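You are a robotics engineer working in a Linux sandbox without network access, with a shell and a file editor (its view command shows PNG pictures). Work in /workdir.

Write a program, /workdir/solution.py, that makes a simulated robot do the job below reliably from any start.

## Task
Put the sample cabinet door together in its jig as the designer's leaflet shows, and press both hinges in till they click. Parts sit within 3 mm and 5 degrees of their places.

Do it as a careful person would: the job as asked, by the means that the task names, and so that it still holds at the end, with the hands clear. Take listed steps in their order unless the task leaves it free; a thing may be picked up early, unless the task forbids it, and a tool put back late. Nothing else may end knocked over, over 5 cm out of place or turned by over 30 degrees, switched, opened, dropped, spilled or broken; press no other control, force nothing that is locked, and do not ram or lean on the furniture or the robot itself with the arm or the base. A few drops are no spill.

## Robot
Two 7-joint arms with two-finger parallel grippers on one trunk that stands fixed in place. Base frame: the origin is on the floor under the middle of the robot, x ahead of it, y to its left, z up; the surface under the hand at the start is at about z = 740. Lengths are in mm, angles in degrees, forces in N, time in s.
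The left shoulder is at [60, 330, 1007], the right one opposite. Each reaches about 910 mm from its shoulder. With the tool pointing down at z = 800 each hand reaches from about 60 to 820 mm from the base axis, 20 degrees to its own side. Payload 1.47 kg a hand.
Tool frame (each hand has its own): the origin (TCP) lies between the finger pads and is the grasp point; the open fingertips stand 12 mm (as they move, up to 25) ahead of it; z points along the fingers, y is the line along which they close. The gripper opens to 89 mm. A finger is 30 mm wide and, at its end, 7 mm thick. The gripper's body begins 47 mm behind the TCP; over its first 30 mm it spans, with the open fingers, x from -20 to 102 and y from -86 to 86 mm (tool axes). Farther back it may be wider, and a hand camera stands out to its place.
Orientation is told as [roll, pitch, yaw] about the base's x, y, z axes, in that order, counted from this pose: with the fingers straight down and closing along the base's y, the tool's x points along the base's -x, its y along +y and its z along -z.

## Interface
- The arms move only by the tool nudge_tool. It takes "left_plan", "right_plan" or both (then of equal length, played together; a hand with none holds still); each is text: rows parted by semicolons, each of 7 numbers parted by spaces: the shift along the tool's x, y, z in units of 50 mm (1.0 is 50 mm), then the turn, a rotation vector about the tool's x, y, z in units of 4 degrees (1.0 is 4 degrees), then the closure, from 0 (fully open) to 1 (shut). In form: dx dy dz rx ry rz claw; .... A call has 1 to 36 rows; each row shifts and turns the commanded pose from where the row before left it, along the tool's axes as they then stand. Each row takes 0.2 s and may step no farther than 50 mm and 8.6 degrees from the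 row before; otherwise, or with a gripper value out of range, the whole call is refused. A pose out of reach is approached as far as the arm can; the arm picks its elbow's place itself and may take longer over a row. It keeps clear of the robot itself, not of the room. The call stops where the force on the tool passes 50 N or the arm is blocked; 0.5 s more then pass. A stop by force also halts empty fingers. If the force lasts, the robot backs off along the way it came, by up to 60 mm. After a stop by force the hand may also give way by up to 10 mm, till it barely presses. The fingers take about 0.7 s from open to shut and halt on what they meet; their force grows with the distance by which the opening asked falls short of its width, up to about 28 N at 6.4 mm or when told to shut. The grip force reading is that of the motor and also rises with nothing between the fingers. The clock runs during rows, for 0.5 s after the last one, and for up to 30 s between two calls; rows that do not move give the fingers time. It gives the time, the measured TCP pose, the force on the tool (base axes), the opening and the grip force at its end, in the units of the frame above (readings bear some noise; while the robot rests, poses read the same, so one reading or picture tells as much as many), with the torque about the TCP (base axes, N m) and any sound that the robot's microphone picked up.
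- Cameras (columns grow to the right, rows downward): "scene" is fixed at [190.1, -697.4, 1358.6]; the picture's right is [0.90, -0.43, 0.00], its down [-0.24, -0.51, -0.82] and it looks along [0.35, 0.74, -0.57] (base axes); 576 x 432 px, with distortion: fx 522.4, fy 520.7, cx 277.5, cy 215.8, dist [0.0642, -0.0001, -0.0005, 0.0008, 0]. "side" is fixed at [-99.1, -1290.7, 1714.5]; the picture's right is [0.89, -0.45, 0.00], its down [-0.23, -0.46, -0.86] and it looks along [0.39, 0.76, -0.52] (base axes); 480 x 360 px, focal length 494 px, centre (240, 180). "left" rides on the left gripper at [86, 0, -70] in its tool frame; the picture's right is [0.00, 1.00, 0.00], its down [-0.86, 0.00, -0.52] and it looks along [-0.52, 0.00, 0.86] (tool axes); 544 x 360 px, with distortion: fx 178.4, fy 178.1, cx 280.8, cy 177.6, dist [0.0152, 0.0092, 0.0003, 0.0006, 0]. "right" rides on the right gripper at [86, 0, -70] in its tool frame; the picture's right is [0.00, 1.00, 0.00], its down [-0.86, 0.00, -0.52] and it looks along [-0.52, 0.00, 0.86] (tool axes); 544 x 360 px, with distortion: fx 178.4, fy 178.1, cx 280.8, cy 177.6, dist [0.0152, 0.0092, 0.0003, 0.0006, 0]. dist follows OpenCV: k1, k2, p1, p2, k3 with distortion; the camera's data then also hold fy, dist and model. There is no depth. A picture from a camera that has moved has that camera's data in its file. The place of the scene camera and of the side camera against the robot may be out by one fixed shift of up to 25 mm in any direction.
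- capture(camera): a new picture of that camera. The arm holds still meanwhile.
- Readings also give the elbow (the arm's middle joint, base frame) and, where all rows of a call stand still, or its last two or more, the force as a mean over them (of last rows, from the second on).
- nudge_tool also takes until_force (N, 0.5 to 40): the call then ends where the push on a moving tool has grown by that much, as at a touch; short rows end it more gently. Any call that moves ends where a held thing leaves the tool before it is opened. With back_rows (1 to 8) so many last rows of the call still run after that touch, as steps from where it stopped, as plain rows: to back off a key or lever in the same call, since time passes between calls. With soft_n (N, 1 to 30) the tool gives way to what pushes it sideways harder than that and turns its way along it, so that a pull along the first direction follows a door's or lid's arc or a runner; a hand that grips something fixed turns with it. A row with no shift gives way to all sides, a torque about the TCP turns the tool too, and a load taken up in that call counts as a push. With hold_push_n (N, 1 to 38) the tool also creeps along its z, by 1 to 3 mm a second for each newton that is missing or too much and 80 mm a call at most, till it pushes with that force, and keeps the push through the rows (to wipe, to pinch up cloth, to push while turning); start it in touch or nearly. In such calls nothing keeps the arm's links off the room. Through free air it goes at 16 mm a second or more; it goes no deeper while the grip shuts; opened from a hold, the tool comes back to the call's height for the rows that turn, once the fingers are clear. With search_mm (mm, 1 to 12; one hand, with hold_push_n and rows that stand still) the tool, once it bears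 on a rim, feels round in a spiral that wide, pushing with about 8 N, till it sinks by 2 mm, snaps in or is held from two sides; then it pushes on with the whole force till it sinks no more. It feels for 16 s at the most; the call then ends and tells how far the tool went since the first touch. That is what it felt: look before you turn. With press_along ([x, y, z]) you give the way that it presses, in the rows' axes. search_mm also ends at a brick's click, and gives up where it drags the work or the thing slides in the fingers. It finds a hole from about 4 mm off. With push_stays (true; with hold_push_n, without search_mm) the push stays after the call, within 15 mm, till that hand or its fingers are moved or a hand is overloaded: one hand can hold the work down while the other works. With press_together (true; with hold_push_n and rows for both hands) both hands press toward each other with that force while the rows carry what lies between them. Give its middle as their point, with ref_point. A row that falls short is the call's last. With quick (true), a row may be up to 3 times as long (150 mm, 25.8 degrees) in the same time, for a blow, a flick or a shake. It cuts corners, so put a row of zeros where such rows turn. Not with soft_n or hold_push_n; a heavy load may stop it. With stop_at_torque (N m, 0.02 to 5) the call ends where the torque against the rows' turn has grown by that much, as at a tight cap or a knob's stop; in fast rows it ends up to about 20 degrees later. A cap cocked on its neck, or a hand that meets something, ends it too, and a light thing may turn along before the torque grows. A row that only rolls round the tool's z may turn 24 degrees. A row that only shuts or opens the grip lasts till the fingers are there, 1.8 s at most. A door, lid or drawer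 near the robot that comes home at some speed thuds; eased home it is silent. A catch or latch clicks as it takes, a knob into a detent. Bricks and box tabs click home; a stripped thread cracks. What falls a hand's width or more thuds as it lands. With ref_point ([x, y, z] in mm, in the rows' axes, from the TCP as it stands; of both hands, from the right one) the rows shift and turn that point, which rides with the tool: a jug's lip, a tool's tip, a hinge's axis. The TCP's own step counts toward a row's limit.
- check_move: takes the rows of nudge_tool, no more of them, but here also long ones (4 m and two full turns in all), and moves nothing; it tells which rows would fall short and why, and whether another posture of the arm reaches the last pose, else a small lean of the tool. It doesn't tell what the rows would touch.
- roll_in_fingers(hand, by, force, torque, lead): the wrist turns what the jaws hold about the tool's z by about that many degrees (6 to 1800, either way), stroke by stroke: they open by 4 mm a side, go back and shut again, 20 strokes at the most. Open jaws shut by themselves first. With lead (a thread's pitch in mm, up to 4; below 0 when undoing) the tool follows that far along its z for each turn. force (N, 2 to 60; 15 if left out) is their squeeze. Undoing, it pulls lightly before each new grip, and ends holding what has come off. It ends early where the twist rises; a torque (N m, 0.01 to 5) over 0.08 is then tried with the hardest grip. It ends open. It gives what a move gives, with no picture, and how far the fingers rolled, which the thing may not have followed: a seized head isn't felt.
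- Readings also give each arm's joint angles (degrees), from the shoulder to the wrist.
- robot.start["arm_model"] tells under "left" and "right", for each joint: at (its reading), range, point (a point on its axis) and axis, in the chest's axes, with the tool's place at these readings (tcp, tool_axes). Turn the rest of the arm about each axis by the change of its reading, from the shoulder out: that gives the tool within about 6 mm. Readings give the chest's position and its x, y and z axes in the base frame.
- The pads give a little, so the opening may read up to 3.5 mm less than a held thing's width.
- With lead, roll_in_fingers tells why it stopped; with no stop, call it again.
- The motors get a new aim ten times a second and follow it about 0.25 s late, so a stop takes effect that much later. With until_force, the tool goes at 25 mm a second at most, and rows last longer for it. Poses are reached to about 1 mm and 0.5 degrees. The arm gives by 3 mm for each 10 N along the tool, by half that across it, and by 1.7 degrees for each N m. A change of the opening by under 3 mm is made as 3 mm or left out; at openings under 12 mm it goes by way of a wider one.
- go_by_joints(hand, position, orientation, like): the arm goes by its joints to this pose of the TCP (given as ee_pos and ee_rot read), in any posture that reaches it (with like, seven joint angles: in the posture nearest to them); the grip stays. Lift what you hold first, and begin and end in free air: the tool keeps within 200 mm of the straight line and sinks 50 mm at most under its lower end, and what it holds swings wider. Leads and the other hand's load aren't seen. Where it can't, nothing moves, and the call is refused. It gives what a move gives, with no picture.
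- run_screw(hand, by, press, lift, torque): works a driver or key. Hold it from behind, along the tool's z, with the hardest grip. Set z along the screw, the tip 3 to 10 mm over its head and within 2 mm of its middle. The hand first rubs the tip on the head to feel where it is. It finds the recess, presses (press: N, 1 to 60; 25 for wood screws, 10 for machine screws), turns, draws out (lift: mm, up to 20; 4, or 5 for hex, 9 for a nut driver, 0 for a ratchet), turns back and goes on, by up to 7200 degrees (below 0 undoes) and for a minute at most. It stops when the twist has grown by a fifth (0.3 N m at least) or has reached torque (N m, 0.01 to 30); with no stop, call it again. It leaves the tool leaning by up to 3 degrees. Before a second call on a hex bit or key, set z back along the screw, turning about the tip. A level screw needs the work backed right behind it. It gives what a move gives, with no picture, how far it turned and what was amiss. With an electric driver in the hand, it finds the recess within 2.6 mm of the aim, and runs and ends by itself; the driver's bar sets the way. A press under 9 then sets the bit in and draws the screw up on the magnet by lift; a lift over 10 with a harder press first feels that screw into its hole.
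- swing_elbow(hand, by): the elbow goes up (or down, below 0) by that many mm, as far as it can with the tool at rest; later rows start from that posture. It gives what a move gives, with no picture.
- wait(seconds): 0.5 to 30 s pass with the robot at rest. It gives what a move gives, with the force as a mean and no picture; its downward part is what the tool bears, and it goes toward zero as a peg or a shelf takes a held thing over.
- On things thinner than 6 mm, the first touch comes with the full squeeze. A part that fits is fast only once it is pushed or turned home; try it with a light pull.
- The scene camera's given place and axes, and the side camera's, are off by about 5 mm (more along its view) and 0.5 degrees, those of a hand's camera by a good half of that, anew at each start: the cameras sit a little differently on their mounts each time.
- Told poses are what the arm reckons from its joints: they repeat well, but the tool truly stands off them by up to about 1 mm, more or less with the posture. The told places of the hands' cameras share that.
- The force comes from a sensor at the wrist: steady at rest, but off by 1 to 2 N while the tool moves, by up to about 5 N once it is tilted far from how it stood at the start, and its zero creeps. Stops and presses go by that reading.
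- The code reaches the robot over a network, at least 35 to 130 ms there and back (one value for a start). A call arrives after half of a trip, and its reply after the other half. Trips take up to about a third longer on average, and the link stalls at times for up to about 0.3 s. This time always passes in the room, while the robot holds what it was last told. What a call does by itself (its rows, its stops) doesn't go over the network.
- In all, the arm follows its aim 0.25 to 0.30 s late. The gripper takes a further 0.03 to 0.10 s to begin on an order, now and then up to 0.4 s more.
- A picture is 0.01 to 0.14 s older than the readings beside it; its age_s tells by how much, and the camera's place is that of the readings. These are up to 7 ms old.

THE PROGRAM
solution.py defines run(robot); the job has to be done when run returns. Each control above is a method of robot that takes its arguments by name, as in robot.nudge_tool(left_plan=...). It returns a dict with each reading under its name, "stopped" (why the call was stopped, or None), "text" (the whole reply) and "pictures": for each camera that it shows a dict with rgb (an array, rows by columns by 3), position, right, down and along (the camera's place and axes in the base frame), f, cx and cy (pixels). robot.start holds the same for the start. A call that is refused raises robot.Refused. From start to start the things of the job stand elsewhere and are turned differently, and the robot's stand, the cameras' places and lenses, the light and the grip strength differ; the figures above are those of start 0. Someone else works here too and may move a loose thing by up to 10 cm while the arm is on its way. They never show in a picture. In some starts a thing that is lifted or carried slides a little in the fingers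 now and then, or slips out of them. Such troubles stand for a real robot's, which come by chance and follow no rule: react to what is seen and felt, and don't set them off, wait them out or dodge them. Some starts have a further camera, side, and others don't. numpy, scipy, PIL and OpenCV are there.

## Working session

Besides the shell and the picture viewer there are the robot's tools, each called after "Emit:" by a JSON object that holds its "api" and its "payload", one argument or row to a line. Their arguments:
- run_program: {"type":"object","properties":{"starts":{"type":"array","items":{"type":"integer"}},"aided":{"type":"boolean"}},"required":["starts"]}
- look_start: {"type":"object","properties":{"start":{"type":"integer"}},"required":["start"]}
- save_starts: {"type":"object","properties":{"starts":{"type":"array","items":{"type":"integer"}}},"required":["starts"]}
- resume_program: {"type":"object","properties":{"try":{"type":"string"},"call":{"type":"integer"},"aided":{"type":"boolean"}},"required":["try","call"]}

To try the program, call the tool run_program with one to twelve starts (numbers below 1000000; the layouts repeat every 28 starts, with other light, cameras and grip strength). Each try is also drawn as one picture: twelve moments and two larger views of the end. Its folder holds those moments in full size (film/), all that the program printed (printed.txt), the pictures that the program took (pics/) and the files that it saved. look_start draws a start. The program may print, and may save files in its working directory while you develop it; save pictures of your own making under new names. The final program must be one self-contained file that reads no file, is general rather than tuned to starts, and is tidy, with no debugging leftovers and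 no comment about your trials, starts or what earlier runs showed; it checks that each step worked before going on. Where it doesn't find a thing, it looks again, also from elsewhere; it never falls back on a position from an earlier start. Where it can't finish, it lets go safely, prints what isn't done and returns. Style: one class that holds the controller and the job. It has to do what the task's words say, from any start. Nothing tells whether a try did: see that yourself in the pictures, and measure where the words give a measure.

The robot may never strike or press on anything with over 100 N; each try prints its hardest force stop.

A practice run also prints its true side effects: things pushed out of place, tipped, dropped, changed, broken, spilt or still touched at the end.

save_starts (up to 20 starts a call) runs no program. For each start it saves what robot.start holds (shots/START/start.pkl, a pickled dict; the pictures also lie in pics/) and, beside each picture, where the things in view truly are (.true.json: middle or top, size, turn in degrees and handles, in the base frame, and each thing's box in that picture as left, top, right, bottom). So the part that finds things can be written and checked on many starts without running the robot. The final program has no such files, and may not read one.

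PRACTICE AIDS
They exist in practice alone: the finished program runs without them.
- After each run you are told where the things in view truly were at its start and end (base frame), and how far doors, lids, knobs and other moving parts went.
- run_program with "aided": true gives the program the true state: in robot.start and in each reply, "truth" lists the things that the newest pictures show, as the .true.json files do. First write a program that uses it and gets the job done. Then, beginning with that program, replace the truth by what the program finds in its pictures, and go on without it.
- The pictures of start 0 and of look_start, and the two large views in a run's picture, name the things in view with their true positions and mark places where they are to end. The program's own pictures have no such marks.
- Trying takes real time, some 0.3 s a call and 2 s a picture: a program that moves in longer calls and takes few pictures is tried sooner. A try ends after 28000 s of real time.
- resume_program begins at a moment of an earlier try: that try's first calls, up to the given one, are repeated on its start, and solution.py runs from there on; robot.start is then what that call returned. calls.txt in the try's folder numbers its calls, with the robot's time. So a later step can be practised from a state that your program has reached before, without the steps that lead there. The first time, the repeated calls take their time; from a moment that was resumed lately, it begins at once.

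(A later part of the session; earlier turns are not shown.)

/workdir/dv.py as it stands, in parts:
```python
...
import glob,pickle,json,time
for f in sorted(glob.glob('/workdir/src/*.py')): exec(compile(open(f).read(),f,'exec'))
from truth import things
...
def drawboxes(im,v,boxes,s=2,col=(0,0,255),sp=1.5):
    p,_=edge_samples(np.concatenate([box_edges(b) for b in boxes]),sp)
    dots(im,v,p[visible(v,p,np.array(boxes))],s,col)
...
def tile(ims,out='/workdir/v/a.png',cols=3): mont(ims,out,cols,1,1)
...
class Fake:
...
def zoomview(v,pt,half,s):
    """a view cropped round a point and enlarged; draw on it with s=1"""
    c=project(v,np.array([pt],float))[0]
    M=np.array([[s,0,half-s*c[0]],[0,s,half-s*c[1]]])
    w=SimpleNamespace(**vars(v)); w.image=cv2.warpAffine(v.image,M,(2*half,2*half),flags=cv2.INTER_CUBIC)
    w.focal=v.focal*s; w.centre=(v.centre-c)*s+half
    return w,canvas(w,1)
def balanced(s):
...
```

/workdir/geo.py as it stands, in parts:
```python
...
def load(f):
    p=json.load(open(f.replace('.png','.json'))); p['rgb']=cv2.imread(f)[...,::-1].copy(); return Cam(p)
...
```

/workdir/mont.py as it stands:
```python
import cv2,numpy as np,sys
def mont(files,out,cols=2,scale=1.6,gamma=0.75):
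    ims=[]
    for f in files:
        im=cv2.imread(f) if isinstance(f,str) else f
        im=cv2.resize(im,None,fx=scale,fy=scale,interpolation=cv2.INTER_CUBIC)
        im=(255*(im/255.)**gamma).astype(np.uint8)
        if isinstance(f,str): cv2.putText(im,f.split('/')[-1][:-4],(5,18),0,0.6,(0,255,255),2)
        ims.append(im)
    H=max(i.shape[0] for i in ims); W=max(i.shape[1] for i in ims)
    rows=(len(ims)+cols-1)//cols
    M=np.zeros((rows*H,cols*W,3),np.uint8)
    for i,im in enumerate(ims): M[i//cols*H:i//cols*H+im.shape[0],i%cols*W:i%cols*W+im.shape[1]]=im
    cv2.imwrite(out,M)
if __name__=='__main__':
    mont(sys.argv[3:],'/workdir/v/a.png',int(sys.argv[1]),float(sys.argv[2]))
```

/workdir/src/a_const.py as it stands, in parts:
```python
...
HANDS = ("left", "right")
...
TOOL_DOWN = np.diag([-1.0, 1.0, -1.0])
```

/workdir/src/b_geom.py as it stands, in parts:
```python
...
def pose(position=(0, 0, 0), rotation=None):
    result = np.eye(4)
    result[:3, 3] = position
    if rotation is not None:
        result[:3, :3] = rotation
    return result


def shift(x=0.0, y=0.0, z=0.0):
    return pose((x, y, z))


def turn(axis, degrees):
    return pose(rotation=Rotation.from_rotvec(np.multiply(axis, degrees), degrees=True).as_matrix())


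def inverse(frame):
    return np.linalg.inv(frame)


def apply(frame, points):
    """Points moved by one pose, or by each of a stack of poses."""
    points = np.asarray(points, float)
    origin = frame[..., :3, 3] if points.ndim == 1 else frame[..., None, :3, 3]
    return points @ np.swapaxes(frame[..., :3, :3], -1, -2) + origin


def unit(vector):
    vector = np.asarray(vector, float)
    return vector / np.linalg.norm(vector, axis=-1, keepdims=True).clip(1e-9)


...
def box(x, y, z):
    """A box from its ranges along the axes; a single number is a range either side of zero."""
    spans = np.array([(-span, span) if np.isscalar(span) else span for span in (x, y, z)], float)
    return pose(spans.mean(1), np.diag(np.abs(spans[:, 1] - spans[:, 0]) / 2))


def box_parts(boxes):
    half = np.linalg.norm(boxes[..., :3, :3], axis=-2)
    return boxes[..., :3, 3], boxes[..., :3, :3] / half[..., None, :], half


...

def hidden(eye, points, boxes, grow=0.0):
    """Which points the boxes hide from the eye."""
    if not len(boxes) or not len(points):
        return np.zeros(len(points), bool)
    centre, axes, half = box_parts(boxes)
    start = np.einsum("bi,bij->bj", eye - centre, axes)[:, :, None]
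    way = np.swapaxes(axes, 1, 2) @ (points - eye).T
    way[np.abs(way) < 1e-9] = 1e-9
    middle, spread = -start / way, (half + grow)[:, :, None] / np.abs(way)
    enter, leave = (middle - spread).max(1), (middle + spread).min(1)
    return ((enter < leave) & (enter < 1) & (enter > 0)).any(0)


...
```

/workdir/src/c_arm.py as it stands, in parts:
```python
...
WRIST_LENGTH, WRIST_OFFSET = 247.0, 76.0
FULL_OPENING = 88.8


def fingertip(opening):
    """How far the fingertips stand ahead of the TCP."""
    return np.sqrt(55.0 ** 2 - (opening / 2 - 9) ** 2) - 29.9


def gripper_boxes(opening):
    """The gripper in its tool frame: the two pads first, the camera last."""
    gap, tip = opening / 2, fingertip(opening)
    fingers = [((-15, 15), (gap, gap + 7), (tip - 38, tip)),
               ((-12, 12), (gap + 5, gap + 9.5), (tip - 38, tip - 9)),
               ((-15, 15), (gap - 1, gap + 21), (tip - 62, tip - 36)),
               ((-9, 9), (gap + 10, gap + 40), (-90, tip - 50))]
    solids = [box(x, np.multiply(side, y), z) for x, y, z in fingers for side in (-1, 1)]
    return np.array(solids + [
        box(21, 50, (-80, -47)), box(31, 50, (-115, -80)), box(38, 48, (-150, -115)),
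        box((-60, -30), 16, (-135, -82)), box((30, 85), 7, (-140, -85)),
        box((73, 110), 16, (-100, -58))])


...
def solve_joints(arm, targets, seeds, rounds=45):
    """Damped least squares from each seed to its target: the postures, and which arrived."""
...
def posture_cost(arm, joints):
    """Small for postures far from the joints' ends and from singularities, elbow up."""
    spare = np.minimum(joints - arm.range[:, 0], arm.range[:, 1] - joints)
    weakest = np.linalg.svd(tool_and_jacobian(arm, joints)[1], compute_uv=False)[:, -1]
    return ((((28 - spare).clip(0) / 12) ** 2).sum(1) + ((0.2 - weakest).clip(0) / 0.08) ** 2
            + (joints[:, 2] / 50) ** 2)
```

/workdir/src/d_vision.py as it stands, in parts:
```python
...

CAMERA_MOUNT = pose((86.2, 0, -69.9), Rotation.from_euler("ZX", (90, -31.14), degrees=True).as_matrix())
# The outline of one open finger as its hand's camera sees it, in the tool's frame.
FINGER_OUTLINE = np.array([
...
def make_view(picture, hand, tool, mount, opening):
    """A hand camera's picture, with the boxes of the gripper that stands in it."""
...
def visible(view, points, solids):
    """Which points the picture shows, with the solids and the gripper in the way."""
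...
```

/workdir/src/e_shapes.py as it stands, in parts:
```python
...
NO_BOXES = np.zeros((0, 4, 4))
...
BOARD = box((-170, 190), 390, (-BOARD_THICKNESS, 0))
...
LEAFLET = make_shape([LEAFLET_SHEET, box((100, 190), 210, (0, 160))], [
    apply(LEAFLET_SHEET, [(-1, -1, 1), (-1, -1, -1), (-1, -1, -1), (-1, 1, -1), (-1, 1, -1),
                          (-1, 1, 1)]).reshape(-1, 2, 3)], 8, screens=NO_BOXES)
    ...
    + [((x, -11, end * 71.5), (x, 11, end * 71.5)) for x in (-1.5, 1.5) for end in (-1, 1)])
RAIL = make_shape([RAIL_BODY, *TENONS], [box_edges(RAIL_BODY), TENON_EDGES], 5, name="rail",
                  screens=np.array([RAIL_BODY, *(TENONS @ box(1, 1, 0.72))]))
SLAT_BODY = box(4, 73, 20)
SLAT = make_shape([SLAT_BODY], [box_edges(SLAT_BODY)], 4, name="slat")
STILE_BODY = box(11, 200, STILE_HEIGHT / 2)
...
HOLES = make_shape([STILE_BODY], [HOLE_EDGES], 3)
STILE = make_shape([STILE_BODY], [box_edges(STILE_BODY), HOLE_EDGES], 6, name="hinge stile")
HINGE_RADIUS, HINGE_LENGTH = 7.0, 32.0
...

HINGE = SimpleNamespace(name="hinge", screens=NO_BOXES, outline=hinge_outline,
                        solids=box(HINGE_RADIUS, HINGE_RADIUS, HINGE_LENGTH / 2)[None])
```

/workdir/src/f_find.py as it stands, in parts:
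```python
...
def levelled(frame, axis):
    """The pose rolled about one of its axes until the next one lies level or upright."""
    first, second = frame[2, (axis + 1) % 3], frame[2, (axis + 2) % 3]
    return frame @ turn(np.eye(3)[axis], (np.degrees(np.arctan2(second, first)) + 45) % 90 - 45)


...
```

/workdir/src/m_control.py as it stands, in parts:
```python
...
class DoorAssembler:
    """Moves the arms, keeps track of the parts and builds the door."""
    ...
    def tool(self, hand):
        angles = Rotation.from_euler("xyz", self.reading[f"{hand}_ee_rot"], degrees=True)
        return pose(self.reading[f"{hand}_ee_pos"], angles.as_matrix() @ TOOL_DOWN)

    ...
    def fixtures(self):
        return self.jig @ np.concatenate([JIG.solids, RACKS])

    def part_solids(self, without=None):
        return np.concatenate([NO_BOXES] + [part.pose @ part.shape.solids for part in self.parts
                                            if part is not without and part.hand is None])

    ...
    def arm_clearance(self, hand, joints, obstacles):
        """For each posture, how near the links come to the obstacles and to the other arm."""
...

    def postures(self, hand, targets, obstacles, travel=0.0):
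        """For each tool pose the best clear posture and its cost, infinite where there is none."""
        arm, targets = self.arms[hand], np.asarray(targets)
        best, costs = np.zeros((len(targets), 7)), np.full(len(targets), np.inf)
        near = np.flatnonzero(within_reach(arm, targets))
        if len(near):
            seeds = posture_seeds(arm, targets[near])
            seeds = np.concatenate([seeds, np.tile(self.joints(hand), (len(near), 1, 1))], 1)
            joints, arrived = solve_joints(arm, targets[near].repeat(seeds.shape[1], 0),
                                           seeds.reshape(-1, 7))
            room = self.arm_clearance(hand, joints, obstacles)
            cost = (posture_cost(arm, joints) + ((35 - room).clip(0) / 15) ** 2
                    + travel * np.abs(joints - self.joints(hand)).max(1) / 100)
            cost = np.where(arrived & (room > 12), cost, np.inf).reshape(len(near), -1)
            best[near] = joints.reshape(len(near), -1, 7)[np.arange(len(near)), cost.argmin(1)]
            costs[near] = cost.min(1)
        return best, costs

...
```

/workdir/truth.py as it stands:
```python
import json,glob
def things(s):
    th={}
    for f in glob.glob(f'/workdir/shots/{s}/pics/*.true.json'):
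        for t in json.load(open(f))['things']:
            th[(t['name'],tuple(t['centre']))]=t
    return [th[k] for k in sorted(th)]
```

```bash
cd /workdir; python3 - <<'E'
p='src/b_geom.py'; s=open(p).read()
s=s.replace('''def hidden(eye''','''def box_gaps(movers, sweeps, boxes, limit=12.0):
    """How far each mover stays from the boxes at least, while it is shifted by its sweep."""
    sweeps = np.broadcast_to(sweeps, movers.shape[:-2] + (3,)).reshape(-1, 3) / 2
    flat = movers.reshape(-1, 4, 4)
    middles = flat[:, :3, 3] + sweeps
    edges = np.concatenate([np.swapaxes(flat[:, :3, :3], 1, 2), sweeps[:, None]], 1)
    extents = np.abs(edges).sum(1) + limit
    gaps = np.full(len(flat), limit)
    first, second = np.triu_indices(7, 1)
    for solid in boxes:
        offsets = middles - solid[:3, 3]
        near = np.flatnonzero((np.abs(offsets) < extents + np.abs(solid[:3, :3]).sum(1)).all(1) & (gaps > 0))
        if len(near):
            both = np.concatenate([edges[near], np.tile(solid[:3, :3].T, (len(near), 1, 1))], 1)
            normals = unit(np.cross(both[:, first], both[:, second]))
            apartness = (np.abs(normals @ offsets[near, :, None])[..., 0]
                         - np.abs(normals @ np.swapaxes(both, 1, 2)).sum(2))
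            gaps[near] = np.minimum(gaps[near], apartness.max(1))
    return gaps.reshape(movers.shape[:-2])


def shrunk(boxes, by):
    centre, axes, half = box_parts(boxes)
    result = boxes.copy()
    result[..., :3, :3] = axes * (half - by).clip(0.5)[..., None, :]
    return result


def hidden(eye''')
s=s.replace("    centre, axes, half = box_parts(boxes)\n    result = boxes.copy()","    _, axes, half = box_parts(boxes)\n    result = boxes.copy()")
open(p,'w').write(s)
E
cat > src/g_grips.py <<'E'


# ---------------------------------------------------------------------------------------- grips

FINGER_PLAY = 12.0
APPROACH, LIFT = 80.0, 60.0


def make_grips(shape, closing):
    """Tool poses in the part's frame that pinch it along one of its axes, and their costs."""
    half = box_parts(shape.solids[0])[2]
    width, axis = 2 * half[closing], np.eye(3)[closing]
    short, long = sorted({0, 1, 2} - {closing}, key=lambda index: half[index])
    half = half.clip(max=90)

    def grid(short_ticks, long_ticks):
        return np.array([u * np.eye(3)[short] + v * np.eye(3)[long]
                         for u in short_ticks for v in long_ticks])

    face = grid(np.linspace(-1, 1, 12) * (0.5 if shape is HINGE else half[short]),
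                np.linspace(-1, 1, 45) * half[long])
    tips = grid(np.linspace(-1, 1, 11) * (half[short] - 2), np.linspace(-1, 1, 13) * half[long])
    along = np.eye(3)[long]
    turns = np.array([turn(axis, angle) @ pose(rotation=np.c_[side * np.cross(axis, along), side * axis, along])
                      for angle in range(0, 360, 15) for side in (-1, 1)])
    tools = (np.array([pose(tip) for tip in tips])[:, None] @ turns).reshape(-1, 4, 4)
    local = apply(inverse(tools), face)
    touching = (np.abs(local[..., 0]) < 13.5) & (local[..., 2] < -1.5) & (local[..., 2] > -36)
    counts = touching.sum(1)
    centres = touching @ face / counts.clip(1)[:, None]
    tools = tools @ shift(z=-fingertip(width))
    body = np.concatenate([gripper_boxes(width)[4:], gripper_boxes(width + FINGER_PLAY)[4:]])
    good = (counts > 0.3 * counts.max()) & (box_gaps(tools[:, None] @ body, 0, shape.solids).min(1) > 5)
    good &= box_gaps(tools[:, None] @ gripper_boxes(width)[4:6], 0, shape.solids).min(1) > 3
    costs = counts.max() / counts.clip(1) + ((centres / (25, 25, 45)) ** 2).sum(1)
    return SimpleNamespace(width=width, tools=tools[good], centres=centres[good], costs=costs[good])


GRIPS = {shape.name: [make_grips(shape, axis) for axis in axes]
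         for shape, axes in ((RAIL, (1, 0)), (SLAT, (0,)), (STILE, (0,)), (HINGE, (1,)))}


def room_costs(tools, opening, sweeps, obstacles):
    """Grows as the gripper, swept from each tool pose, comes near obstacles; infinite at a touch."""
    gaps = box_gaps(tools[:, None] @ gripper_boxes(opening), np.reshape(sweeps, (-1, 1, 3)), obstacles)
    pads, rest = gaps[:, :4].min(1), gaps[:, 4:].min(1)
    costs = ((3.5 - pads).clip(0) / 2) ** 2 + ((12 - rest) / 6) ** 2
    return np.where((pads > 1.4) & (rest > 4), costs, np.inf)
E
cat > src/n_plan.py <<'E'

    # ---- planning

    def reach_costs(self, hand, tools, ways):
        """What it costs the arm to stand at each tool pose and to go the ways from it."""
        arm, obstacles = self.arms[hand], self.obstacles()
        keys = np.c_[tools[:, :3, 3] / 25, tools[:, :3, 1:3].reshape(-1, 6) * 8].round()
        _, chosen, spread = np.unique(keys + 0.0, axis=0, return_index=True, return_inverse=True)
        joints, costs = self.postures(hand, tools[chosen], obstacles)
        for way in ways:
            live = np.flatnonzero(np.isfinite(costs))
            if len(live):
                moved, arrived = solve_joints(arm, way(tools[chosen[live]]), joints[live], 20)
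                costs[live] = np.where(arrived, np.maximum(costs[live], self.posture_costs(
                    hand, moved, obstacles)), np.inf)
        return costs[spread.ravel()], joints[spread.ravel()]

    def pick_options(self, part, frame, grips, skews):
        """For each way to take hold of the part at this pose: the tool poses, opening and costs."""
        obstacles = self.obstacles(without=part)
        frames = [frame]
        if part.shape is HINGE:
            level = levelled(frame, 2)
            spins = range(0, 180, 30) if abs(frame[2, 2]) > 0.7 else (0, 15, -15, 90, 75, 105)
            frames = [level @ turn(Z, spin) for spin in spins]
        options = []
        for start, (yaw, lean) in itertools.product(frames, skews):
            tools, pivots = start @ grips.tools, apply(start, grips.centres)
            pivots[:, 2] = start[2, 3] - np.abs((start @ part.shape.solids[0])[2, :3]).sum()
            turns = Rotation.from_rotvec(
                yaw * Z + lean * unit(np.cross(Z, pivots - self.shoulder)), degrees=True).as_matrix()
            tools[:, :3, 3] = pivots + np.einsum("nij,nj->ni", turns, tools[:, :3, 3] - pivots)
            tools[:, :3, :3] = turns @ tools[:, :3, :3]
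            opening = min(FULL_OPENING, grips.width / np.cos(np.radians(yaw)) + FINGER_PLAY
                          + 36 * np.tan(np.radians(abs(yaw) + lean)))
            costs = np.where(tools[:, 2, 2] < 0.2, (yaw / 15) ** 2 + (lean / 3) ** 2, np.inf)
            live = np.flatnonzero(np.isfinite(costs))
            costs[live] += room_costs(tools[live], opening, -APPROACH * tools[live, :3, 2], obstacles)
            live = np.flatnonzero(np.isfinite(costs))
            costs[live] += room_costs(tools[live], grips.width, LIFT * Z, obstacles) / 2
            if yaw or lean:
                live = np.flatnonzero(np.isfinite(costs))
                turned = (tools[live] @ inverse(grips.tools[live]))[:, None] @ shrunk(part.shape.solids, 2.5)
                costs[live[box_gaps(turned, LIFT * Z, obstacles).min(1) <= 0]] = np.inf
            options.append(SimpleNamespace(tools=tools, costs=costs, opening=opening, frame=start))
        return options

    def place_options(self, part, goals, grips, wanted):
        """For each goal: the tool poses that bring the part there in the wanted grips, and costs."""
        obstacles, options = self.obstacles(without=part), []
        for goal in goals:
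            tools = goal.frame @ grips.tools
            costs = np.where(wanted & (tools[:, 2, 2] < 0.3), 0.0, np.inf)
            live = np.flatnonzero(np.isfinite(costs))
            costs[live] = room_costs(tools[live], grips.width + FINGER_PLAY, (goal.depth + HOVER) * Z, obstacles)
            options.append(SimpleNamespace(tools=tools, costs=costs, goal=goal))
        return options

    def add_reach(self, hand, options, wanted, ways):
        """Each grip's best option once the arm's reach is counted: cost, index and posture."""
        costs = np.where(wanted, [option.costs for option in options], np.inf)
        joints, live = np.zeros(costs.shape + (7,)), np.isfinite(costs)
        if live.any():
            extra, joints[live] = self.reach_costs(hand, np.array([option.tools for option in options])[live], ways)
            costs[live] += extra
        best, each = costs.argmin(0), np.arange(costs.shape[1])
        return costs[best, each], best, joints[best, each]

    def plans(self, hand, part, frame, goals, skews):
        """The best way, for each kind of grip, to take the part from the frame to one of the goals."""
        self.shoulder = self.arms[hand].points[0]
        rise = max(goal.depth for goal in goals) + HOVER
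        for grips in GRIPS[part.shape.name]:
            picks = self.pick_options(part, frame, grips, skews)
            wanted = np.isfinite([pick.costs for pick in picks]).any(0)
            places = self.place_options(part, goals, grips, wanted)
            wanted &= np.isfinite([place.costs for place in places]).any(0)
            pick_costs, pick, pick_joints = self.add_reach(hand, picks, wanted, (
                lambda tools: tools @ shift(z=-APPROACH), lambda tools: shift(z=LIFT) @ tools))
            place_costs, place, place_joints = self.add_reach(hand, places, np.isfinite(pick_costs), (
                lambda tools: shift(z=rise) @ tools,))
            costs = grips.costs + pick_costs + place_costs
            best = costs.argmin()
            if np.isfinite(costs[best]):
                yield SimpleNamespace(
                    hand=hand, part=part, cost=costs[best], width=grips.width, grip=inverse(grips.tools[best]),
                    opening=picks[pick[best]].opening, grasp=inverse(frame) @ picks[pick[best]].tools[best],
                    pick_joints=pick_joints[best], goal=places[place[best]].goal, place_joints=place_joints[best],
                    detail=(grips.costs[best], pick_costs[best], place_costs[best]))
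E
python3 - <<'E'
p='/workdir/src/m_control.py'; s=open(p).read()
s=s.replace('''    def postures(self''','''    def posture_costs(self, hand, joints, obstacles):
        room = self.arm_clearance(hand, joints, obstacles)
        return np.where(room > 12, posture_cost(self.arms[hand], joints) + ((35 - room).clip(0) / 15) ** 2, np.inf)

    def postures(self''')
s=s.replace('''            room = self.arm_clearance(hand, joints, obstacles)
            cost = (posture_cost(arm, joints) + ((35 - room).clip(0) / 15) ** 2
                    + travel * np.abs(joints - self.joints(hand)).max(1) / 100)
            cost = np.where(arrived & (room > 12), cost, np.inf).reshape(len(near), -1)
''','''            cost = np.where(arrived, travel * np.abs(joints - self.joints(hand)).max(1) / 100, np.inf)
            if arrived.any():
                cost[arrived] += self.posture_costs(hand, joints[arrived], obstacles)
            cost = cost.reshape(len(near), -1)
''')
open(p,'w').write(s)
p='/workdir/src/g_grips.py'; s=open(p).read()
s=s.replace("APPROACH, LIFT = 80.0, 60.0","APPROACH, LIFT, HOVER = 80.0, 60.0, 30.0"); open(p,'w').write(s)
E
cat > t3.py <<'E'
import time; t0=time.time()
exec(open('dv.py').read())
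import sys
SH={'rail':RAIL,'slat':SLAT,'hinge':HINGE,'hinge stile':STILE}
def setup(s):
    A=DoorAssembler(Fake(s)); A.jig=J=balanced(s)[1]; L,P=pickle.load(open(f'v/parts{s}.pkl','rb')); A.leaflet=L@LEAFLET.solids
    A.parts=[SimpleNamespace(shape=SH[n],pose=r,hand=None,name=t) for n,r,t in P]
    A.reading=dict(A.reading)
    for h in HANDS:
        sg=A.arms[h].sign; T=shift(300,-300*sg,1080)@turn(Z,-90*sg)@pose(rotation=TOOL_DOWN)
        q,c=A.postures(h,[T],A.obstacles()); A.reading[h+'_joint angles']=q[0]; A.reading[h+'_ee_pos']=T[:3,3]; A.reading[h+'_ee_rot']=[0,0,-90*sg]
    return A
def G(frames,depth): return [SimpleNamespace(frame=f,depth=depth) for f in frames]
def best(A,part,goals,hands):
    t0=time.time(); out=None
    for k,skews in enumerate(([(0,0)],[(15,0),(-15,0),(30,0),(-30,0),(0,4),(0,8)])):
        for h in hands:
            for p in A.plans(h,part,part.pose,goals,skews):
                if out is None or p.cost<out.cost: out=p; out.k=k
            if out and out.cost<6: break
        if out and out.cost<9: break
    if out is None: return 'NONE'
    tp=np.degrees(np.arccos(-(part.pose@out.grasp)[2,2])); tg=np.degrees(np.arccos(-(out.goal.frame@inverse(out.grip))[2,2]))
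    return '%s%s%.0f(%.0f/%.0f)'%(out.hand[0],'*'*out.k,out.cost,tp,tg)+(' %s %.1fs'%(np.round(out.detail,1),time.time()-t0) if VERB else '')
VERB=len(sys.argv)==2
if __name__=='__main__':
  if VERB: print(time.time()-t0,{k:[len(g.tools) for g in v] for k,v in GRIPS.items()})
  for s in map(int,sys.argv[1:]):
    A=setup(s); J=A.jig; R=[]
    of=lambda sh:[p for p in A.parts if p.shape is sh]
    ys=[0,177.5,-177.5]
    for p in sorted(of(RAIL),key=lambda p:-p.pose[2,3]):
        y=0 if p.name[0]=='m' else ys.pop(1)
        R.append('R'+'|'.join(best(A,p,G([J@shift(0,y,98.5)@turn(Z,a)@turn(Y,b) for b in (0,180) for a in As],18),HANDS[::-1]) for As in ([(0,180)] if y==0 else [(0,),(180,)])))
        p.pose=J@shift(0,y,98.5)
    for i,p in enumerate(of(SLAT)):
        f=J@shift(0,88.75*(1,-1,1,-1,-1,1)[i],58+40*(i//2))
        R.append('S'+best(A,p,G([f,f@turn(Z,180)],170-38-40*(i//2)),HANDS)); p.pose=f
    p=of(STILE)[0]; f=J@shift(0,0,174.5); R.append('T'+best(A,p,G([f,f@turn(Z,180)],18),HANDS)); p.pose=f
    for p in of(HINGE):
        R.append('H'+'|'.join(best(A,p,G([J@shift(0,y,197+9)@turn(Z,a)@turn(Y,b) for y in (-130,130) for a in range(0,360,30)],7),HANDS[::-1]) for b in (0,180)))
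    print(s,*R,sep='\n' if VERB else ' ',flush=True)
E
export OMP_NUM_THREADS=1; time python3 t3.py 0
```

```text
Traceback (most recent call last):
  File "/workdir/t3.py", line 2, in <module>
    exec(open('dv.py').read())
    ~~~~^^^^^^^^^^^^^^^^^^^^^^
  File "<string>", line 3, in <module>
  File "/workdir/src/n_plan.py", line 4
    def reach_costs(self, hand, tools, ways):
IndentationError: unexpected indent

real	0m2.055s
user	0m1.331s
sys	0m0.511s
```

```bash
cd /workdir; python3 - <<'E'
s=open('dv.py').read()
s=s.replace("for f in sorted(glob.glob('/workdir/src/*.py')): exec(compile(open(f).read(),f,'exec'))","_src=''.join(open(f).read() for f in sorted(glob.glob('/workdir/src/*.py'))); open('/workdir/v/all.py','w').write(_src); exec(compile(_src,'/workdir/v/all.py','exec'))")
open('dv.py','w').write(s)
E
export OMP_NUM_THREADS=1; time python3 t3.py 0
```

```text
1.5152807235717773 {'rail': [1988, 1344], 'slat': [1236], 'hinge stile': [732], 'hinge': [3364]}
0
Rr2(15/75) [2.  0.2 0. ] 0.3s|NONE
Rr7(1/90) [3.5 0.1 3. ] 0.3s|r3(30/60) [2.7 0.1 0. ] 0.2s
Rr2(15/75) [2.2 0.  0.1] 0.2s
SNONE
SNONE
Sl2(0/0) [1.7 0.  0. ] 0.1s
Sl2(15/15) [2. 0. 0.] 0.1s
Sl2(15/15) [2. 0. 0.] 0.1s
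Sl2(0/0) [1.5 0.4 0. ] 0.2s
Tl1(0/0) [1.2 0.  0. ] 0.2s
Hr2(1/90) [1.8 0.  0. ] 1.3s|r2(1/90) [1.5 0.3 0.6] 1.0s
HNONE|r5(1/90) [2.4 2.5 0.1] 1.0s
real	0m22.886s
user	0m21.050s
sys	0m1.290s
```

```bash
cd /workdir; cat > t2.py <<'E'
exec(open('dv.py').read())
ims=[]
cand=[]
for s in range(28):
    A=DoorAssembler(Fake(s)); P=A.reading['pictures']
    for cam,pic in P.items():
        for h in HANDS:
            if cam==h: continue
            v=make_view(pic,h,np.eye(4),np.eye(4),88); v.camera=pose(pic['position'],np.c_[pic['right'],pic['down'],pic['along']]); v.gripper=NO_BOXES
            T=A.tool(h); pt=apply(T,(30,0,-75)); d=pt-v.camera[:3,3]
            if visible(v,np.array([apply(T,(110,0,-75)),apply(T,(-60,0,-100))]),NO_BOXES).all():
                cand.append((abs(unit(d)@T[:3,1])**3*v.focal[0]/np.linalg.norm(d),s,cam,h,v,T,pt))
cand.sort(key=lambda c:-c[0])
for sc,s,cam,h,v,T,pt in cand[:6]:
    w,im=zoomview(v,pt,250,2.3/(v.focal[0]/np.linalg.norm(pt-v.camera[:3,3])))
    im=(255*(im/255.)**.6).astype(np.uint8)
    drawboxes(im,w,T@gripper_boxes(88.8)[8:],1,(0,0,255),3); drawboxes(im,w,[T@CAMERA_MOUNT@box(16,15,(-24,0))],1,(0,255,0),1.5)
    ims.append(im); print(s,cam,h,round(sc,2))
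tile(ims)
E
python3 t2.py
```

```text
22 scene right 0.6
5 scene right 0.58
15 scene right 0.55
9 scene right 0.53
0 scene right 0.52
18 scene right 0.5
```

View /workdir/v/a.png

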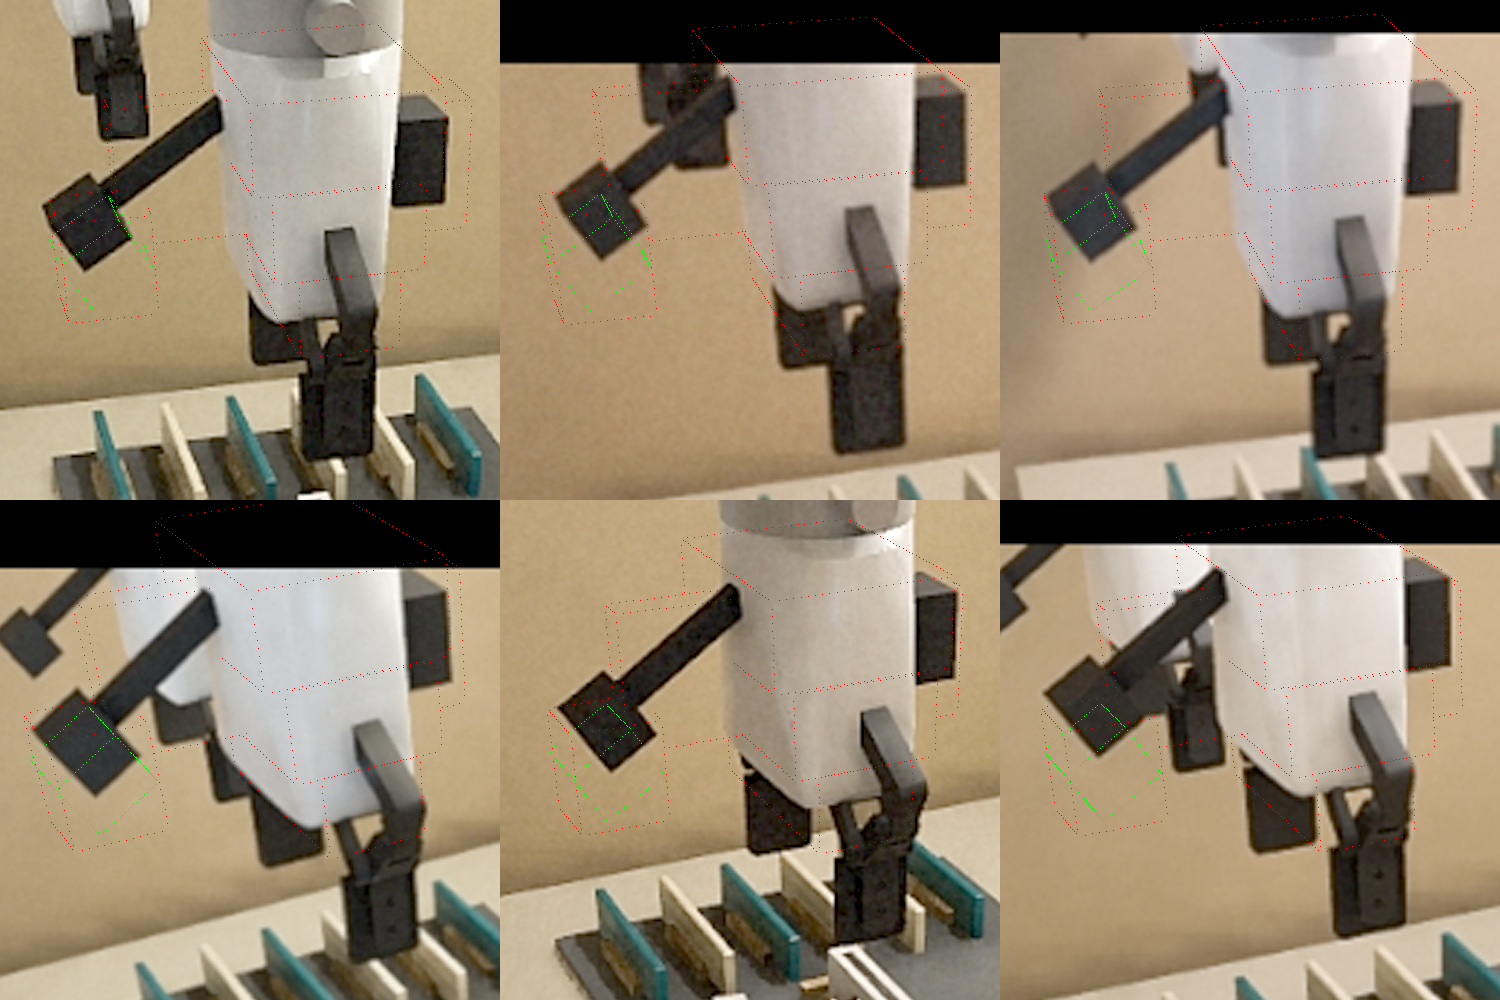

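```bash
cd /workdir; python3 - <<'E'
p='src/c_arm.py'; s=open(p).read()
s=s.replace('''        box((-60, -30), 16, (-135, -82)), box((30, 85), 7, (-140, -85)),
        box((73, 110), 16, (-100, -58))])''','''        box((-59, -30), 16, (-135, -87)), box((30, 85), 7, (-140, -85)),
        CAMERA_MOUNT @ box(14, 13, (-28, 0))])''')
s=s.replace('''FULL_OPENING = 88.8
''','''FULL_OPENING = 88.8
CAMERA_MOUNT = pose((86.2, 0, -69.9), Rotation.from_euler("ZX", (90, -31.14), degrees=True).as_matrix())
''')
open(p,'w').write(s)
p='src/d_vision.py'; s=open(p).read()
s=s.replace('''CAMERA_MOUNT = pose((86.2, 0, -69.9), Rotation.from_euler("ZX", (90, -31.14), degrees=True).as_matrix())
''','')
open(p,'w').write(s)
p='src/g_grips.py'; s=open(p).read()
s=s.replace("range(0, 360, 15)","range(0, 360, 10)")
open(p,'w').write(s)
E
cat > src/n_plan.py <<'E'

    # ---- planning

    def reach_costs(self, hand, tools, ways):
        """What it costs the arm to stand at each tool pose and to go the ways from it."""
        arm, obstacles = self.arms[hand], self.obstacles()
        keys = np.c_[tools[:, :3, 3] / 25, tools[:, :3, 1:3].reshape(-1, 6) * 10].round()
        _, chosen, spread = np.unique(keys + 0.0, axis=0, return_index=True, return_inverse=True)
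        joints, costs = self.postures(hand, tools[chosen], obstacles)
        for way in ways:
            live = np.flatnonzero(np.isfinite(costs))
            if len(live):
                moved, arrived = solve_joints(arm, way(tools[chosen[live]]), joints[live], 20)
                costs[live] = np.where(arrived, np.maximum(costs[live], self.posture_costs(
                    hand, moved, obstacles)), np.inf)
        return costs[spread.ravel()], joints[spread.ravel()]

    def pick_options(self, hand, part, frame, grips, skews):
        """The tool poses, opening and costs of the grips on the part, for each skew of the hand.

        A skewed hand is yawed or leans outward; as it closes, the part turns to suit it.
        """
        obstacles, frames, options = self.obstacles(without=part), [frame], []
        if part.shape is HINGE:
            level = levelled(frame, 2)
            level = min(level, level @ turn(Z, 90), key=lambda spun: abs(spun[2, 1]))
            spins = range(0, 180, 30) if abs(frame[2, 2]) > 0.7 else (0, 15, -15)
            frames = [level @ turn(Z, spin) for spin in spins]
        for start, (yaw, lean) in itertools.product(frames, skews):
            tools, pivots = start @ grips.tools, apply(start, grips.centres)
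            pivots[:, 2] = start[2, 3] - np.abs((start @ part.shape.solids[0])[2, :3]).sum()
            outward = unit(np.cross(pivots - self.arms[hand].points[0], Z))
            turns = Rotation.from_rotvec(yaw * Z + lean * outward, degrees=True).as_matrix()
            tools[:, :3, 3] = pivots + np.einsum("nij,nj->ni", turns, tools[:, :3, 3] - pivots)
            tools[:, :3, :3] = turns @ tools[:, :3, :3]
            opening = min(FULL_OPENING, grips.width / np.cos(np.radians(yaw)) + FINGER_PLAY
                          + 40 * np.tan(np.radians(abs(yaw) + lean)))
            costs = (yaw / 15) ** 2 + (lean / 3) ** 2 + (tools[:, 2, 1] / 0.5) ** 2
            costs[tools[:, 2, 2] > 0.2] = np.inf
            live = np.flatnonzero(np.isfinite(costs))
            costs[live] += room_costs(tools[live], opening, -APPROACH * tools[live, :3, 2], obstacles)
            live = np.flatnonzero(np.isfinite(costs))
            costs[live] += room_costs(tools[live], grips.width, LIFT * Z, obstacles) / 2
            live = np.flatnonzero(np.isfinite(costs))
            lifted = (tools[live] @ inverse(grips.tools[live]))[:, None] @ shrunk(part.shape.solids, 3)
            costs[live] += np.where(box_gaps(lifted, LIFT * Z, obstacles, 1.0).min(1) > 0, 0, 10)
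            options.append(SimpleNamespace(tools=tools, costs=costs, opening=opening))
        return options

    def place_options(self, part, goals, grips, wanted):
        """For each goal, the tool poses that bring the part there in the wanted grips, and costs."""
        obstacles, options = self.obstacles(without=part), []
        for goal in goals:
            tools = goal.frame @ grips.tools
            costs = np.where(wanted & (tools[:, 2, 2] < 0.3), goal.cost, np.inf)
            live = np.flatnonzero(np.isfinite(costs))
            costs[live] += room_costs(tools[live], grips.width + FINGER_PLAY, (goal.depth + HOVER) * Z,
                                      obstacles)
            if goal.entry is not None:
                sight = unit(apply(tools, CAMERA_MOUNT[:3, 3]) + (goal.depth + 5) * Z - goal.entry)
                costs += ((0.6 - sight[:, 2]).clip(0) / 0.15) ** 2
            options.append(SimpleNamespace(tools=tools, costs=costs, goal=goal))
        return options

    def add_reach(self, hand, options, wanted, ways):
        """Each wanted grip's best option once the arm's reach is counted: cost, index, posture."""
        costs = np.where(wanted, [option.costs for option in options], np.inf)
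        joints, live = np.zeros(costs.shape + (7,)), np.isfinite(costs)
        if live.any():
            tools = np.array([option.tools for option in options])[live]
            extra, joints[live] = self.reach_costs(hand, tools, ways)
            costs[live] += extra
        best, each = costs.argmin(0), np.arange(costs.shape[1])
        return costs[best, each], best, joints[best, each]

    def plans(self, hand, part, frame, goals, skews):
        """The best way, for each kind of grip, to take the part from the frame to one of the goals."""
        rise = max(goal.depth for goal in goals) + HOVER
        for grips in GRIPS[part.shape.name]:
            picks = self.pick_options(hand, part, frame, grips, skews)
            wanted = np.isfinite([pick.costs for pick in picks]).any(0)
            places = self.place_options(part, goals, grips, wanted)
            wanted &= np.isfinite([place.costs for place in places]).any(0)
            pick_costs, pick, pick_joints = self.add_reach(hand, picks, wanted, (
                lambda tools: tools @ shift(z=-APPROACH), lambda tools: shift(z=LIFT) @ tools))
            place_costs, place, place_joints = self.add_reach(hand, places, np.isfinite(pick_costs), (
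                lambda tools: shift(z=rise) @ tools,))
            costs = grips.costs + pick_costs + place_costs
            best = costs.argmin()
            if np.isfinite(costs[best]):
                yield SimpleNamespace(
                    hand=hand, part=part, cost=costs[best], width=grips.width,
                    grip=inverse(grips.tools[best]), opening=picks[pick[best]].opening,
                    grasp=picks[pick[best]].tools[best], pick_joints=pick_joints[best],
                    goal=places[place[best]].goal, place_joints=place_joints[best],
                    detail=(grips.costs[best], pick_costs[best], place_costs[best]))

    def hands_for(self, point):
        return sorted(HANDS, key=lambda hand: np.linalg.norm(point - self.arms[hand].points[0]))

    def direct_plan(self, part, goals):
        """The cheapest way to a goal in one grip; harder ways are tried only while it is dear."""
        found = []
        for skews, hand in itertools.product(SKEWS, self.hands_for(part.pose[:3, 3])):
            found += self.plans(hand, part, part.pose, goals, skews)
            if found and cheapest(found).cost < min(goal.cost for goal in goals) + 6:
                break
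        return cheapest(found)

    def resting_places(self, hand, part):
        """For each heading, a free and handy place where the part could lie on the board."""
        shape, shoulder = part.shape, self.arms[hand].points[0]
        flat = np.eye(4) if shape is STILE else turn(Y, 90)
        extent = np.abs((flat @ shape.solids)[:, :3]).sum(2).max(0)
        spots = np.array([shift(x, y, extent[2]) for x in range(-160, 181, 15) for y in range(-380, 381, 15)])
        obstacles = np.concatenate([self.fixtures(), self.leaflet, self.part_solids(without=part)])
        for yaw in range(0, 360, 30):
            frames = self.jig @ spots @ turn(Z, yaw)
            corners = apply(frames, list(itertools.product(*zip(extent * 0.7, extent * -0.7))))
            on_board = np.abs(apply(inverse(self.jig @ BOARD), corners.reshape(-1, 3))[:, :2]) < 1
            room = box_gaps(frames @ box(*extent), LIFT * Z, obstacles, 45.0)
            reach = np.linalg.norm(frames[:, :2, 3] - shoulder[:2], axis=1)
            costs = ((45 - room) / 15) ** 2 + ((reach - 500) / 100) ** 2
            costs[(room < 10) | ~on_board.reshape(len(frames), -1).all(1)] = np.inf
            if np.isfinite(costs.min()):
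                yield frames[costs.argmin()] @ flat

    def plan(self, part, goals):
        """The next move of the part: to a goal, or else to a place from which it can get there."""
        direct = self.direct_plan(part, goals)
        if direct is not None and direct.cost < 10:
            return direct
        stops = []
        for hand in self.hands_for(part.pose[:3, 3]):
            for frame in self.resting_places(hand, part):
                onward = cheapest(self.plans(hand, part, frame, goals, SKEWS[0]))
                if onward is not None and onward.cost < 9:
                    stops += [make_goal(frame @ same, cost=onward.cost + 3) for same in part.shape.symmetries]
            if stops:
                break
        return cheapest([direct, self.direct_plan(part, stops) if stops else None])
E
cat >> src/g_grips.py <<'E'


def make_goal(frame, depth=0.0, entry=None, cost=0.0):
    """A pose to bring a part to, which lies by depth below where it enters its seat."""
    return SimpleNamespace(frame=frame, depth=depth, entry=entry, cost=cost)


def cheapest(plans):
    return min((plan for plan in plans if plan is not None), key=lambda plan: plan.cost, default=None)
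E
python3 - <<'E'
p='/workdir/src/g_grips.py'; s=open(p).read()
s=s.replace("APPROACH, LIFT, HOVER = 80.0, 60.0, 30.0","APPROACH, LIFT, HOVER = 80.0, 60.0, 30.0\nSKEWS = ([(0, 0)], [(15, 0), (-15, 0), (30, 0), (-30, 0), (0, 4), (0, 7), (0, 10)])"); open(p,'w').write(s)
p='/workdir/src/e_shapes.py'; s=open(p).read()
s=s.replace('name="rail",','name="rail",\n                  symmetries=[np.eye(4), turn(Y, 180)],')
s=s.replace('name="slat")','name="slat", symmetries=[np.eye(4), turn(Z, 180)])')
s=s.replace('name="hinge stile")','name="hinge stile",\n                   symmetries=[np.eye(4), turn(Z, 180)])')
s=s.replace('outline=hinge_outline,','outline=hinge_outline,\n                        symmetries=[turn(Z, spin) for spin in range(0, 360, 30)],')
open(p,'w').write(s)
s=open('/workdir/t3.py').read()
a=s.index('def G('); b=s.index('VERB=')
s=s[:a]+'''def G(frames,depth,ez,cost=0): return [make_goal(f,depth,np.r_[f[:2,3],749+ez],cost) for f in frames]
def best(A,part,goals,hands):
    t0=time.time(); out=A.plan(part,goals)
    if out is None: return 'NONE'
    tp=np.degrees(np.arccos(-out.grasp[2,2])); tg=np.degrees(np.arccos(-(out.goal.frame@inverse(out.grip))[2,2]))
    return '%s%s%s%.0f(%.0f/%.0f)'%(out.hand[0],'*'*int(out.opening>out.width+12.1),'~'*(out.goal.entry is None),out.cost,tp,tg)+(' %s %.1fs'%(np.round(out.detail,1),time.time()-t0)+str(apply(inverse(out.grip),(0,0,0)))+str(out.goal.cost) if VERB else '')
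'''+s[b:]
s=s.replace("for a in As],18)","for a in As],18,45)").replace("G([f,f@turn(Z,180)],170-38-40*(i//2))","sum([G([f@shift(z=u),f@shift(z=u)@turn(Z,180)],170-38-40*(i//2)-u,152,u/5) for u in (0,5,10,15,20)],[])").replace("turn(Z,180)],18)","turn(Z,180)],18,170)").replace("range(0,360,30)],7)","range(0,360,30)],7,197)")
open('/workdir/t3.py','w').write(s)
E
export OMP_NUM_THREADS=1; time python3 t3.py 0
```

```text
2.3885202407836914 {'rail': [2936, 2180], 'slat': [1738], 'hinge stile': [1368], 'hinge': [5100]}
0
Rr*3(10/80) [2. 1. 0.] 2.9s[-17.66   0.     4.07]0|r*~8(10/10) [2.  1.  5.2] 13.1s[-17.66   0.     4.07]5.21014666783773
Rr7(1/90) [3.5 0.1 3. ] 3.4s[-23.42   0.    17.83]0|r3(20/70) [2.5 0.3 0. ] 0.3s[-20.21   0.     0.91]0
Rr2(10/80) [2.1 0.  0.1] 0.3s[-17.66   0.   -12.98]0
Sl5(20/20) [3.9 0.1 0.8] 0.3s[  0.   -27.99  26.97]0.0
Sl5(20/20) [3.9 0.  0.8] 0.3s[ 0.   27.99 26.97]0.0
Sl1(0/0) [1.5 0.  0. ] 0.3s[ 0.    0.   21.27]0.0
Sl2(10/10) [2.  0.  0.3] 0.3s[ 0.    4.32 24.49]0.0
Sl2(10/10) [2.  0.  0.2] 0.5s[ 0.   -4.32 24.49]0.0
Sl2(0/0) [1.5 0.4 0. ] 0.5s[ 0.    0.   21.27]0.0
Tr1(0/0) [1.2 0.  0.1] 0.3s[ 0.    0.   16.86]0
Hr2(1/90) [1.8 0.2 0. ] 0.8s[-22.06   0.    10.67]0|r2(1/90) [1.5 0.3 0.6] 0.7s[-22.06   0.    -8.  ]0
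Hr~9(1/0) [2.4 2.1 4.8] 19.7s[-22.06   0.   -16.  ]4.7551222289027155|r4(1/90) [2.4 2.1 0. ] 0.7s[-22.06   0.   -16.  ]0
real	0m47.051s
user	0m43.608s
sys	0m2.441s
```

```bash
cd /workdir; export OMP_NUM_THREADS=1; time ( timeout 570 python3 t3.py `seq 1 14` > v/o1 2>&1 & timeout 570 python3 t3.py `seq 15 27` > v/o2 2>&1; wait ); cat v/o1 v/o2
```

```text
1 Rr*5(30/90)|r4(30/90) Rr2(20/70) Rr4(17/80)|r3(16/70) Sl5(20/20) Sl5(20/20) Sl1(0/0) Sl2(10/10) Sl2(20/20) Sl2(0/0) Tl2(0/0) Hr~11(7/10)|r5(7/80)
2 Rl4(56/10)|r3(34/40) Rr2(30/60) Rr~8(10/10)|r2(20/70) Sl5(20/20) Sl8(20/20) Sl1(0/0) Sl3(20/20) Sl2(30/30) Sl2(0/0) Tr1(0/0) Hr4(4/80)|r2(4/100)
3 Rl*8(60/30)|r5(40/50) Rr*19(20/70) Rr*7(29/60)|r*4(31/60) Sl5(20/20) Sl6(20/20) Sl1(0/0) Sl2(20/20) Sl4(20/20) Sl2(0/0) Tr1(0/0) Hr2(10/90)|r2(0/100) Hr2(5/90)|r*3(5/100)
4 Rr3(30/60) Rr2(0/90)|r2(0/90) Rr3(20/70)|r3(10/80) Sl5(20/20) Sl5(20/20) Sl2(0/0) Sl1(0/0) Sl1(0/0) Sl1(1/0) Tl1(0/0) Hr*3(8/100)|r2(2/90) HNONE|NONE
5 Rr2(0/90)|r2(10/80) Rr3(20/70) Rr2(19/70)|r4(64/30) Sl5(20/20) Sl5(20/20) Sl2(0/0) Sl2(0/0) Sl1(0/0) Sl1(0/0) Tl1(0/0) Hr5(25/60)|r3(5/100) Hr2(8/90)|r3(2/100)
6 Rl*4(50/40)|r2(10/80) Rr2(10/80) Rr3(10/80)|r3(30/60) Sl5(20/20) Sl5(20/20) Sl2(0/0) Sl1(0/0) Sl1(0/0) Sl1(0/0) Tl1(0/0) Hr2(4/80)|r2(4/100) HNONE|NONE
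7 Rr2(9/60) Rr2(1/90)|r2(1/90) Rr2(20/70)|r3(10/80) Sl5(20/20) Sl5(20/20) Sl2(0/0) Sl2(0/0) Sl1(0/0) Sl1(1/0) Tl1(0/0) Hr*4(11/100)|r2(1/90) HNONE|NONE
8 Rr3(30/60)|r2(1/90) Rr5(29/90)|r*10(28/100) Rr2(1/90) Sl5(20/20) Sl5(20/20) Sl1(0/0) Sl2(0/0) Sl2(1/0) Sl2(0/0) Tl1(0/0) Hr*6(4/90)|r3(14/100) Hr2(15/100)|r3(5/90)
9 Rr2(20/70)|r2(1/90) Rr*5(50/40)|r*4(30/60) Rr2(10/80) Sl5(20/20) Sl5(20/20) Sl2(0/0) Sl1(0/0) Sl1(0/0) Sl1(1/0) Tr1(0/0) HNONE|NONE Hr3(9/100)|r3(1/90)
10 Rr5(62/0)|r2(13/50) Rr5(36/60) Rr3(30/60)|r3(50/40) Sl5(20/20) Sl5(20/20) Sl1(0/0) Sl1(0/0) Sl1(1/0) Sl2(0/0) Tr1(0/0) Hr6(10/100)|r3(25/90) Hr2(0/90)|r2(0/90)
11 Rr3(1/90)|r2(1/90) Rr3(30/60) Rr3(10/80)|r4(18/80) Sl5(20/20) Sl7(20/20) Sl2(0/0) Sl3(20/20) Sl2(30/30) Sl2(0/0) Tr1(0/0) Hr3(4/90)|r2(4/90) Hr*6(4/90)|r2(4/90)
12 Rr~12(30/30)|r3(40/50) RNONE|NONE Rr2(17/70) Sl5(20/20) Sl12(30/30) Sl1(0/0) Sl3(20/20) Sl*15(31/30) Sl1(1/0) Tl2(10/10) Hr3(3/80)|r2(3/100) Hr15(5/100)|r12(15/90)
13 Rr3(9/90)|l3(11/70) Rr~9(10/10)|r2(20/70) Rr2(18/70) Sl5(20/20) Sl5(20/20) Sl1(0/0) Sl2(20/20) Sl2(30/30) Sl2(1/0) Tl1(0/0) Hr2(16/100)|r2(6/90) Hr5(17/40)|NONE
14 Rr*7(5/90)|r*~12(5/0) Rr*15(30/60)|r*17(1/90) Rr*4(40/50) Sl5(20/20) Sl7(20/20) Sl2(0/0) Sl2(20/20) Sl2(30/30) Sl2(0/0) Tr1(0/0) Hr2(3/90)|r2(3/90) Hr2(3/80)|r4(3/100)
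15 Rr3(20/70) Rr3(18/70)|r5(10/90) Rl3(19/70)|l5(25/70) Sl5(20/20) Sl5(20/20) Sl1(0/0) Sl1(0/0) Sl1(1/0) Sl1(0/0) Tl1(0/0) Hr4(3/90)|r2(7/100) Hr~8(4/0)|r3(4/90)
16 Rr*3(22/50) Rr3(10/100)|r2(10/80) Rr2(20/70)|r2(20/70) Sl5(20/20) Sl8(20/20) Sl1(0/0) Sl3(20/20) Sl2(20/20) Sl2(0/0) Tr1(0/0) Hr2(7/90)|r2(7/90) Hr2(2/90)|r2(2/90)
17 Rr3(21/90) Rr4(10/100)|r3(20/70) Rr2(9/80)|r5(41/50) Sl5(20/20) Sl12(30/30) Sl1(0/0) Sl3(20/20) Sl*15(22/20) Sl1(1/0) Tl2(10/10) Hr~7(2/10)|r2(2/100)
18 Rr2(4/70)|r2(42/70) Rr5(30/60) Rr3(46/40)|r2(36/50) Sl5(20/20) Sl5(20/20) Sl2(0/0) Sl2(0/0) Sl1(0/0) Sl1(0/0) Tl1(0/0) HNONE|NONE Hr4(23/60)|r*3(3/100)
19 Rr6(26/90)|r*6(30/70) Rr5(1/90)|r3(30/60) Rr2(30/60) Sl5(20/20) Sl12(30/30) Sl1(0/0) Sl5(20/20) Sl3(20/20) Sl*13(10/0) Tl2(10/10) Hr*9(19/60)|r*~12(12/20) HNONE|NONE
20 Rr*~8(0/0)|r*3(20/70) Rr~8(10/10)|r2(20/70) Rr3(18/80) Sl5(20/20) Sl5(20/20) Sl1(0/0) Sl2(10/10) Sl2(10/10) Sl2(1/0) Tl1(0/0) Hr5(5/90)|r~9(5/0) Hr2(5/90)|r2(5/100)
21 Rr2(10/80)|r2(10/80) Rr*4(40/50)|r*7(40/50) Rr2(19/70) Sl5(20/20) Sl5(20/20) Sl2(0/0) Sl2(0/0) Sl2(1/0) Sl2(0/0) Tl1(0/0) HNONE|NONE Hr*~16(18/20)|r*~16(18/20)
22 Rr*26(33/70) Rr2(10/80)|r2(0/90) Rr3(30/60)|r3(50/40) Sl5(20/20) Sl5(20/20) Sl2(0/0) Sl1(0/0) Sl1(1/0) Sl1(0/0) Tr1(0/0) Hr2(2/90)|r2(2/90) Hr4(16/90)|r6(5/90)
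23 Rr2(30/60) Rl*7(40/50)|r2(20/70) Rr5(0/90)|r2(20/70) Sl5(20/20) Sl5(20/20) Sl1(0/0) Sl2(10/10) Sl2(30/30) Sl2(0/0) Tl1(0/0) Hr*5(8/80)|r*~10(8/10) Hr3(73/40)|r2(23/90)
24 Rr6(1/90)|r4(1/90) Rr2(10/80) Rr2(20/70)|r3(10/80) Sl5(20/20) Sl5(20/20) Sl1(0/0) Sl2(10/10) Sl2(20/20) Sl2(0/0) Tl1(0/0) Hr2(2/90)|r*5(8/80) Hl*6(3/90)|l6(13/100)
25 Rr3(10/80)|r2(1/90) Rr2(10/80) Rr5(0/90)|r~7(0/0) Sl5(20/20) Sl7(20/20) Sl1(0/0) Sl3(20/20) Sl2(20/20) Sl2(1/0) Tr1(0/0) HNONE|NONE Hr3(5/80)|r~8(5/0)
real	9m30.013s
user	17m42.880s
sys	0m32.540s
```

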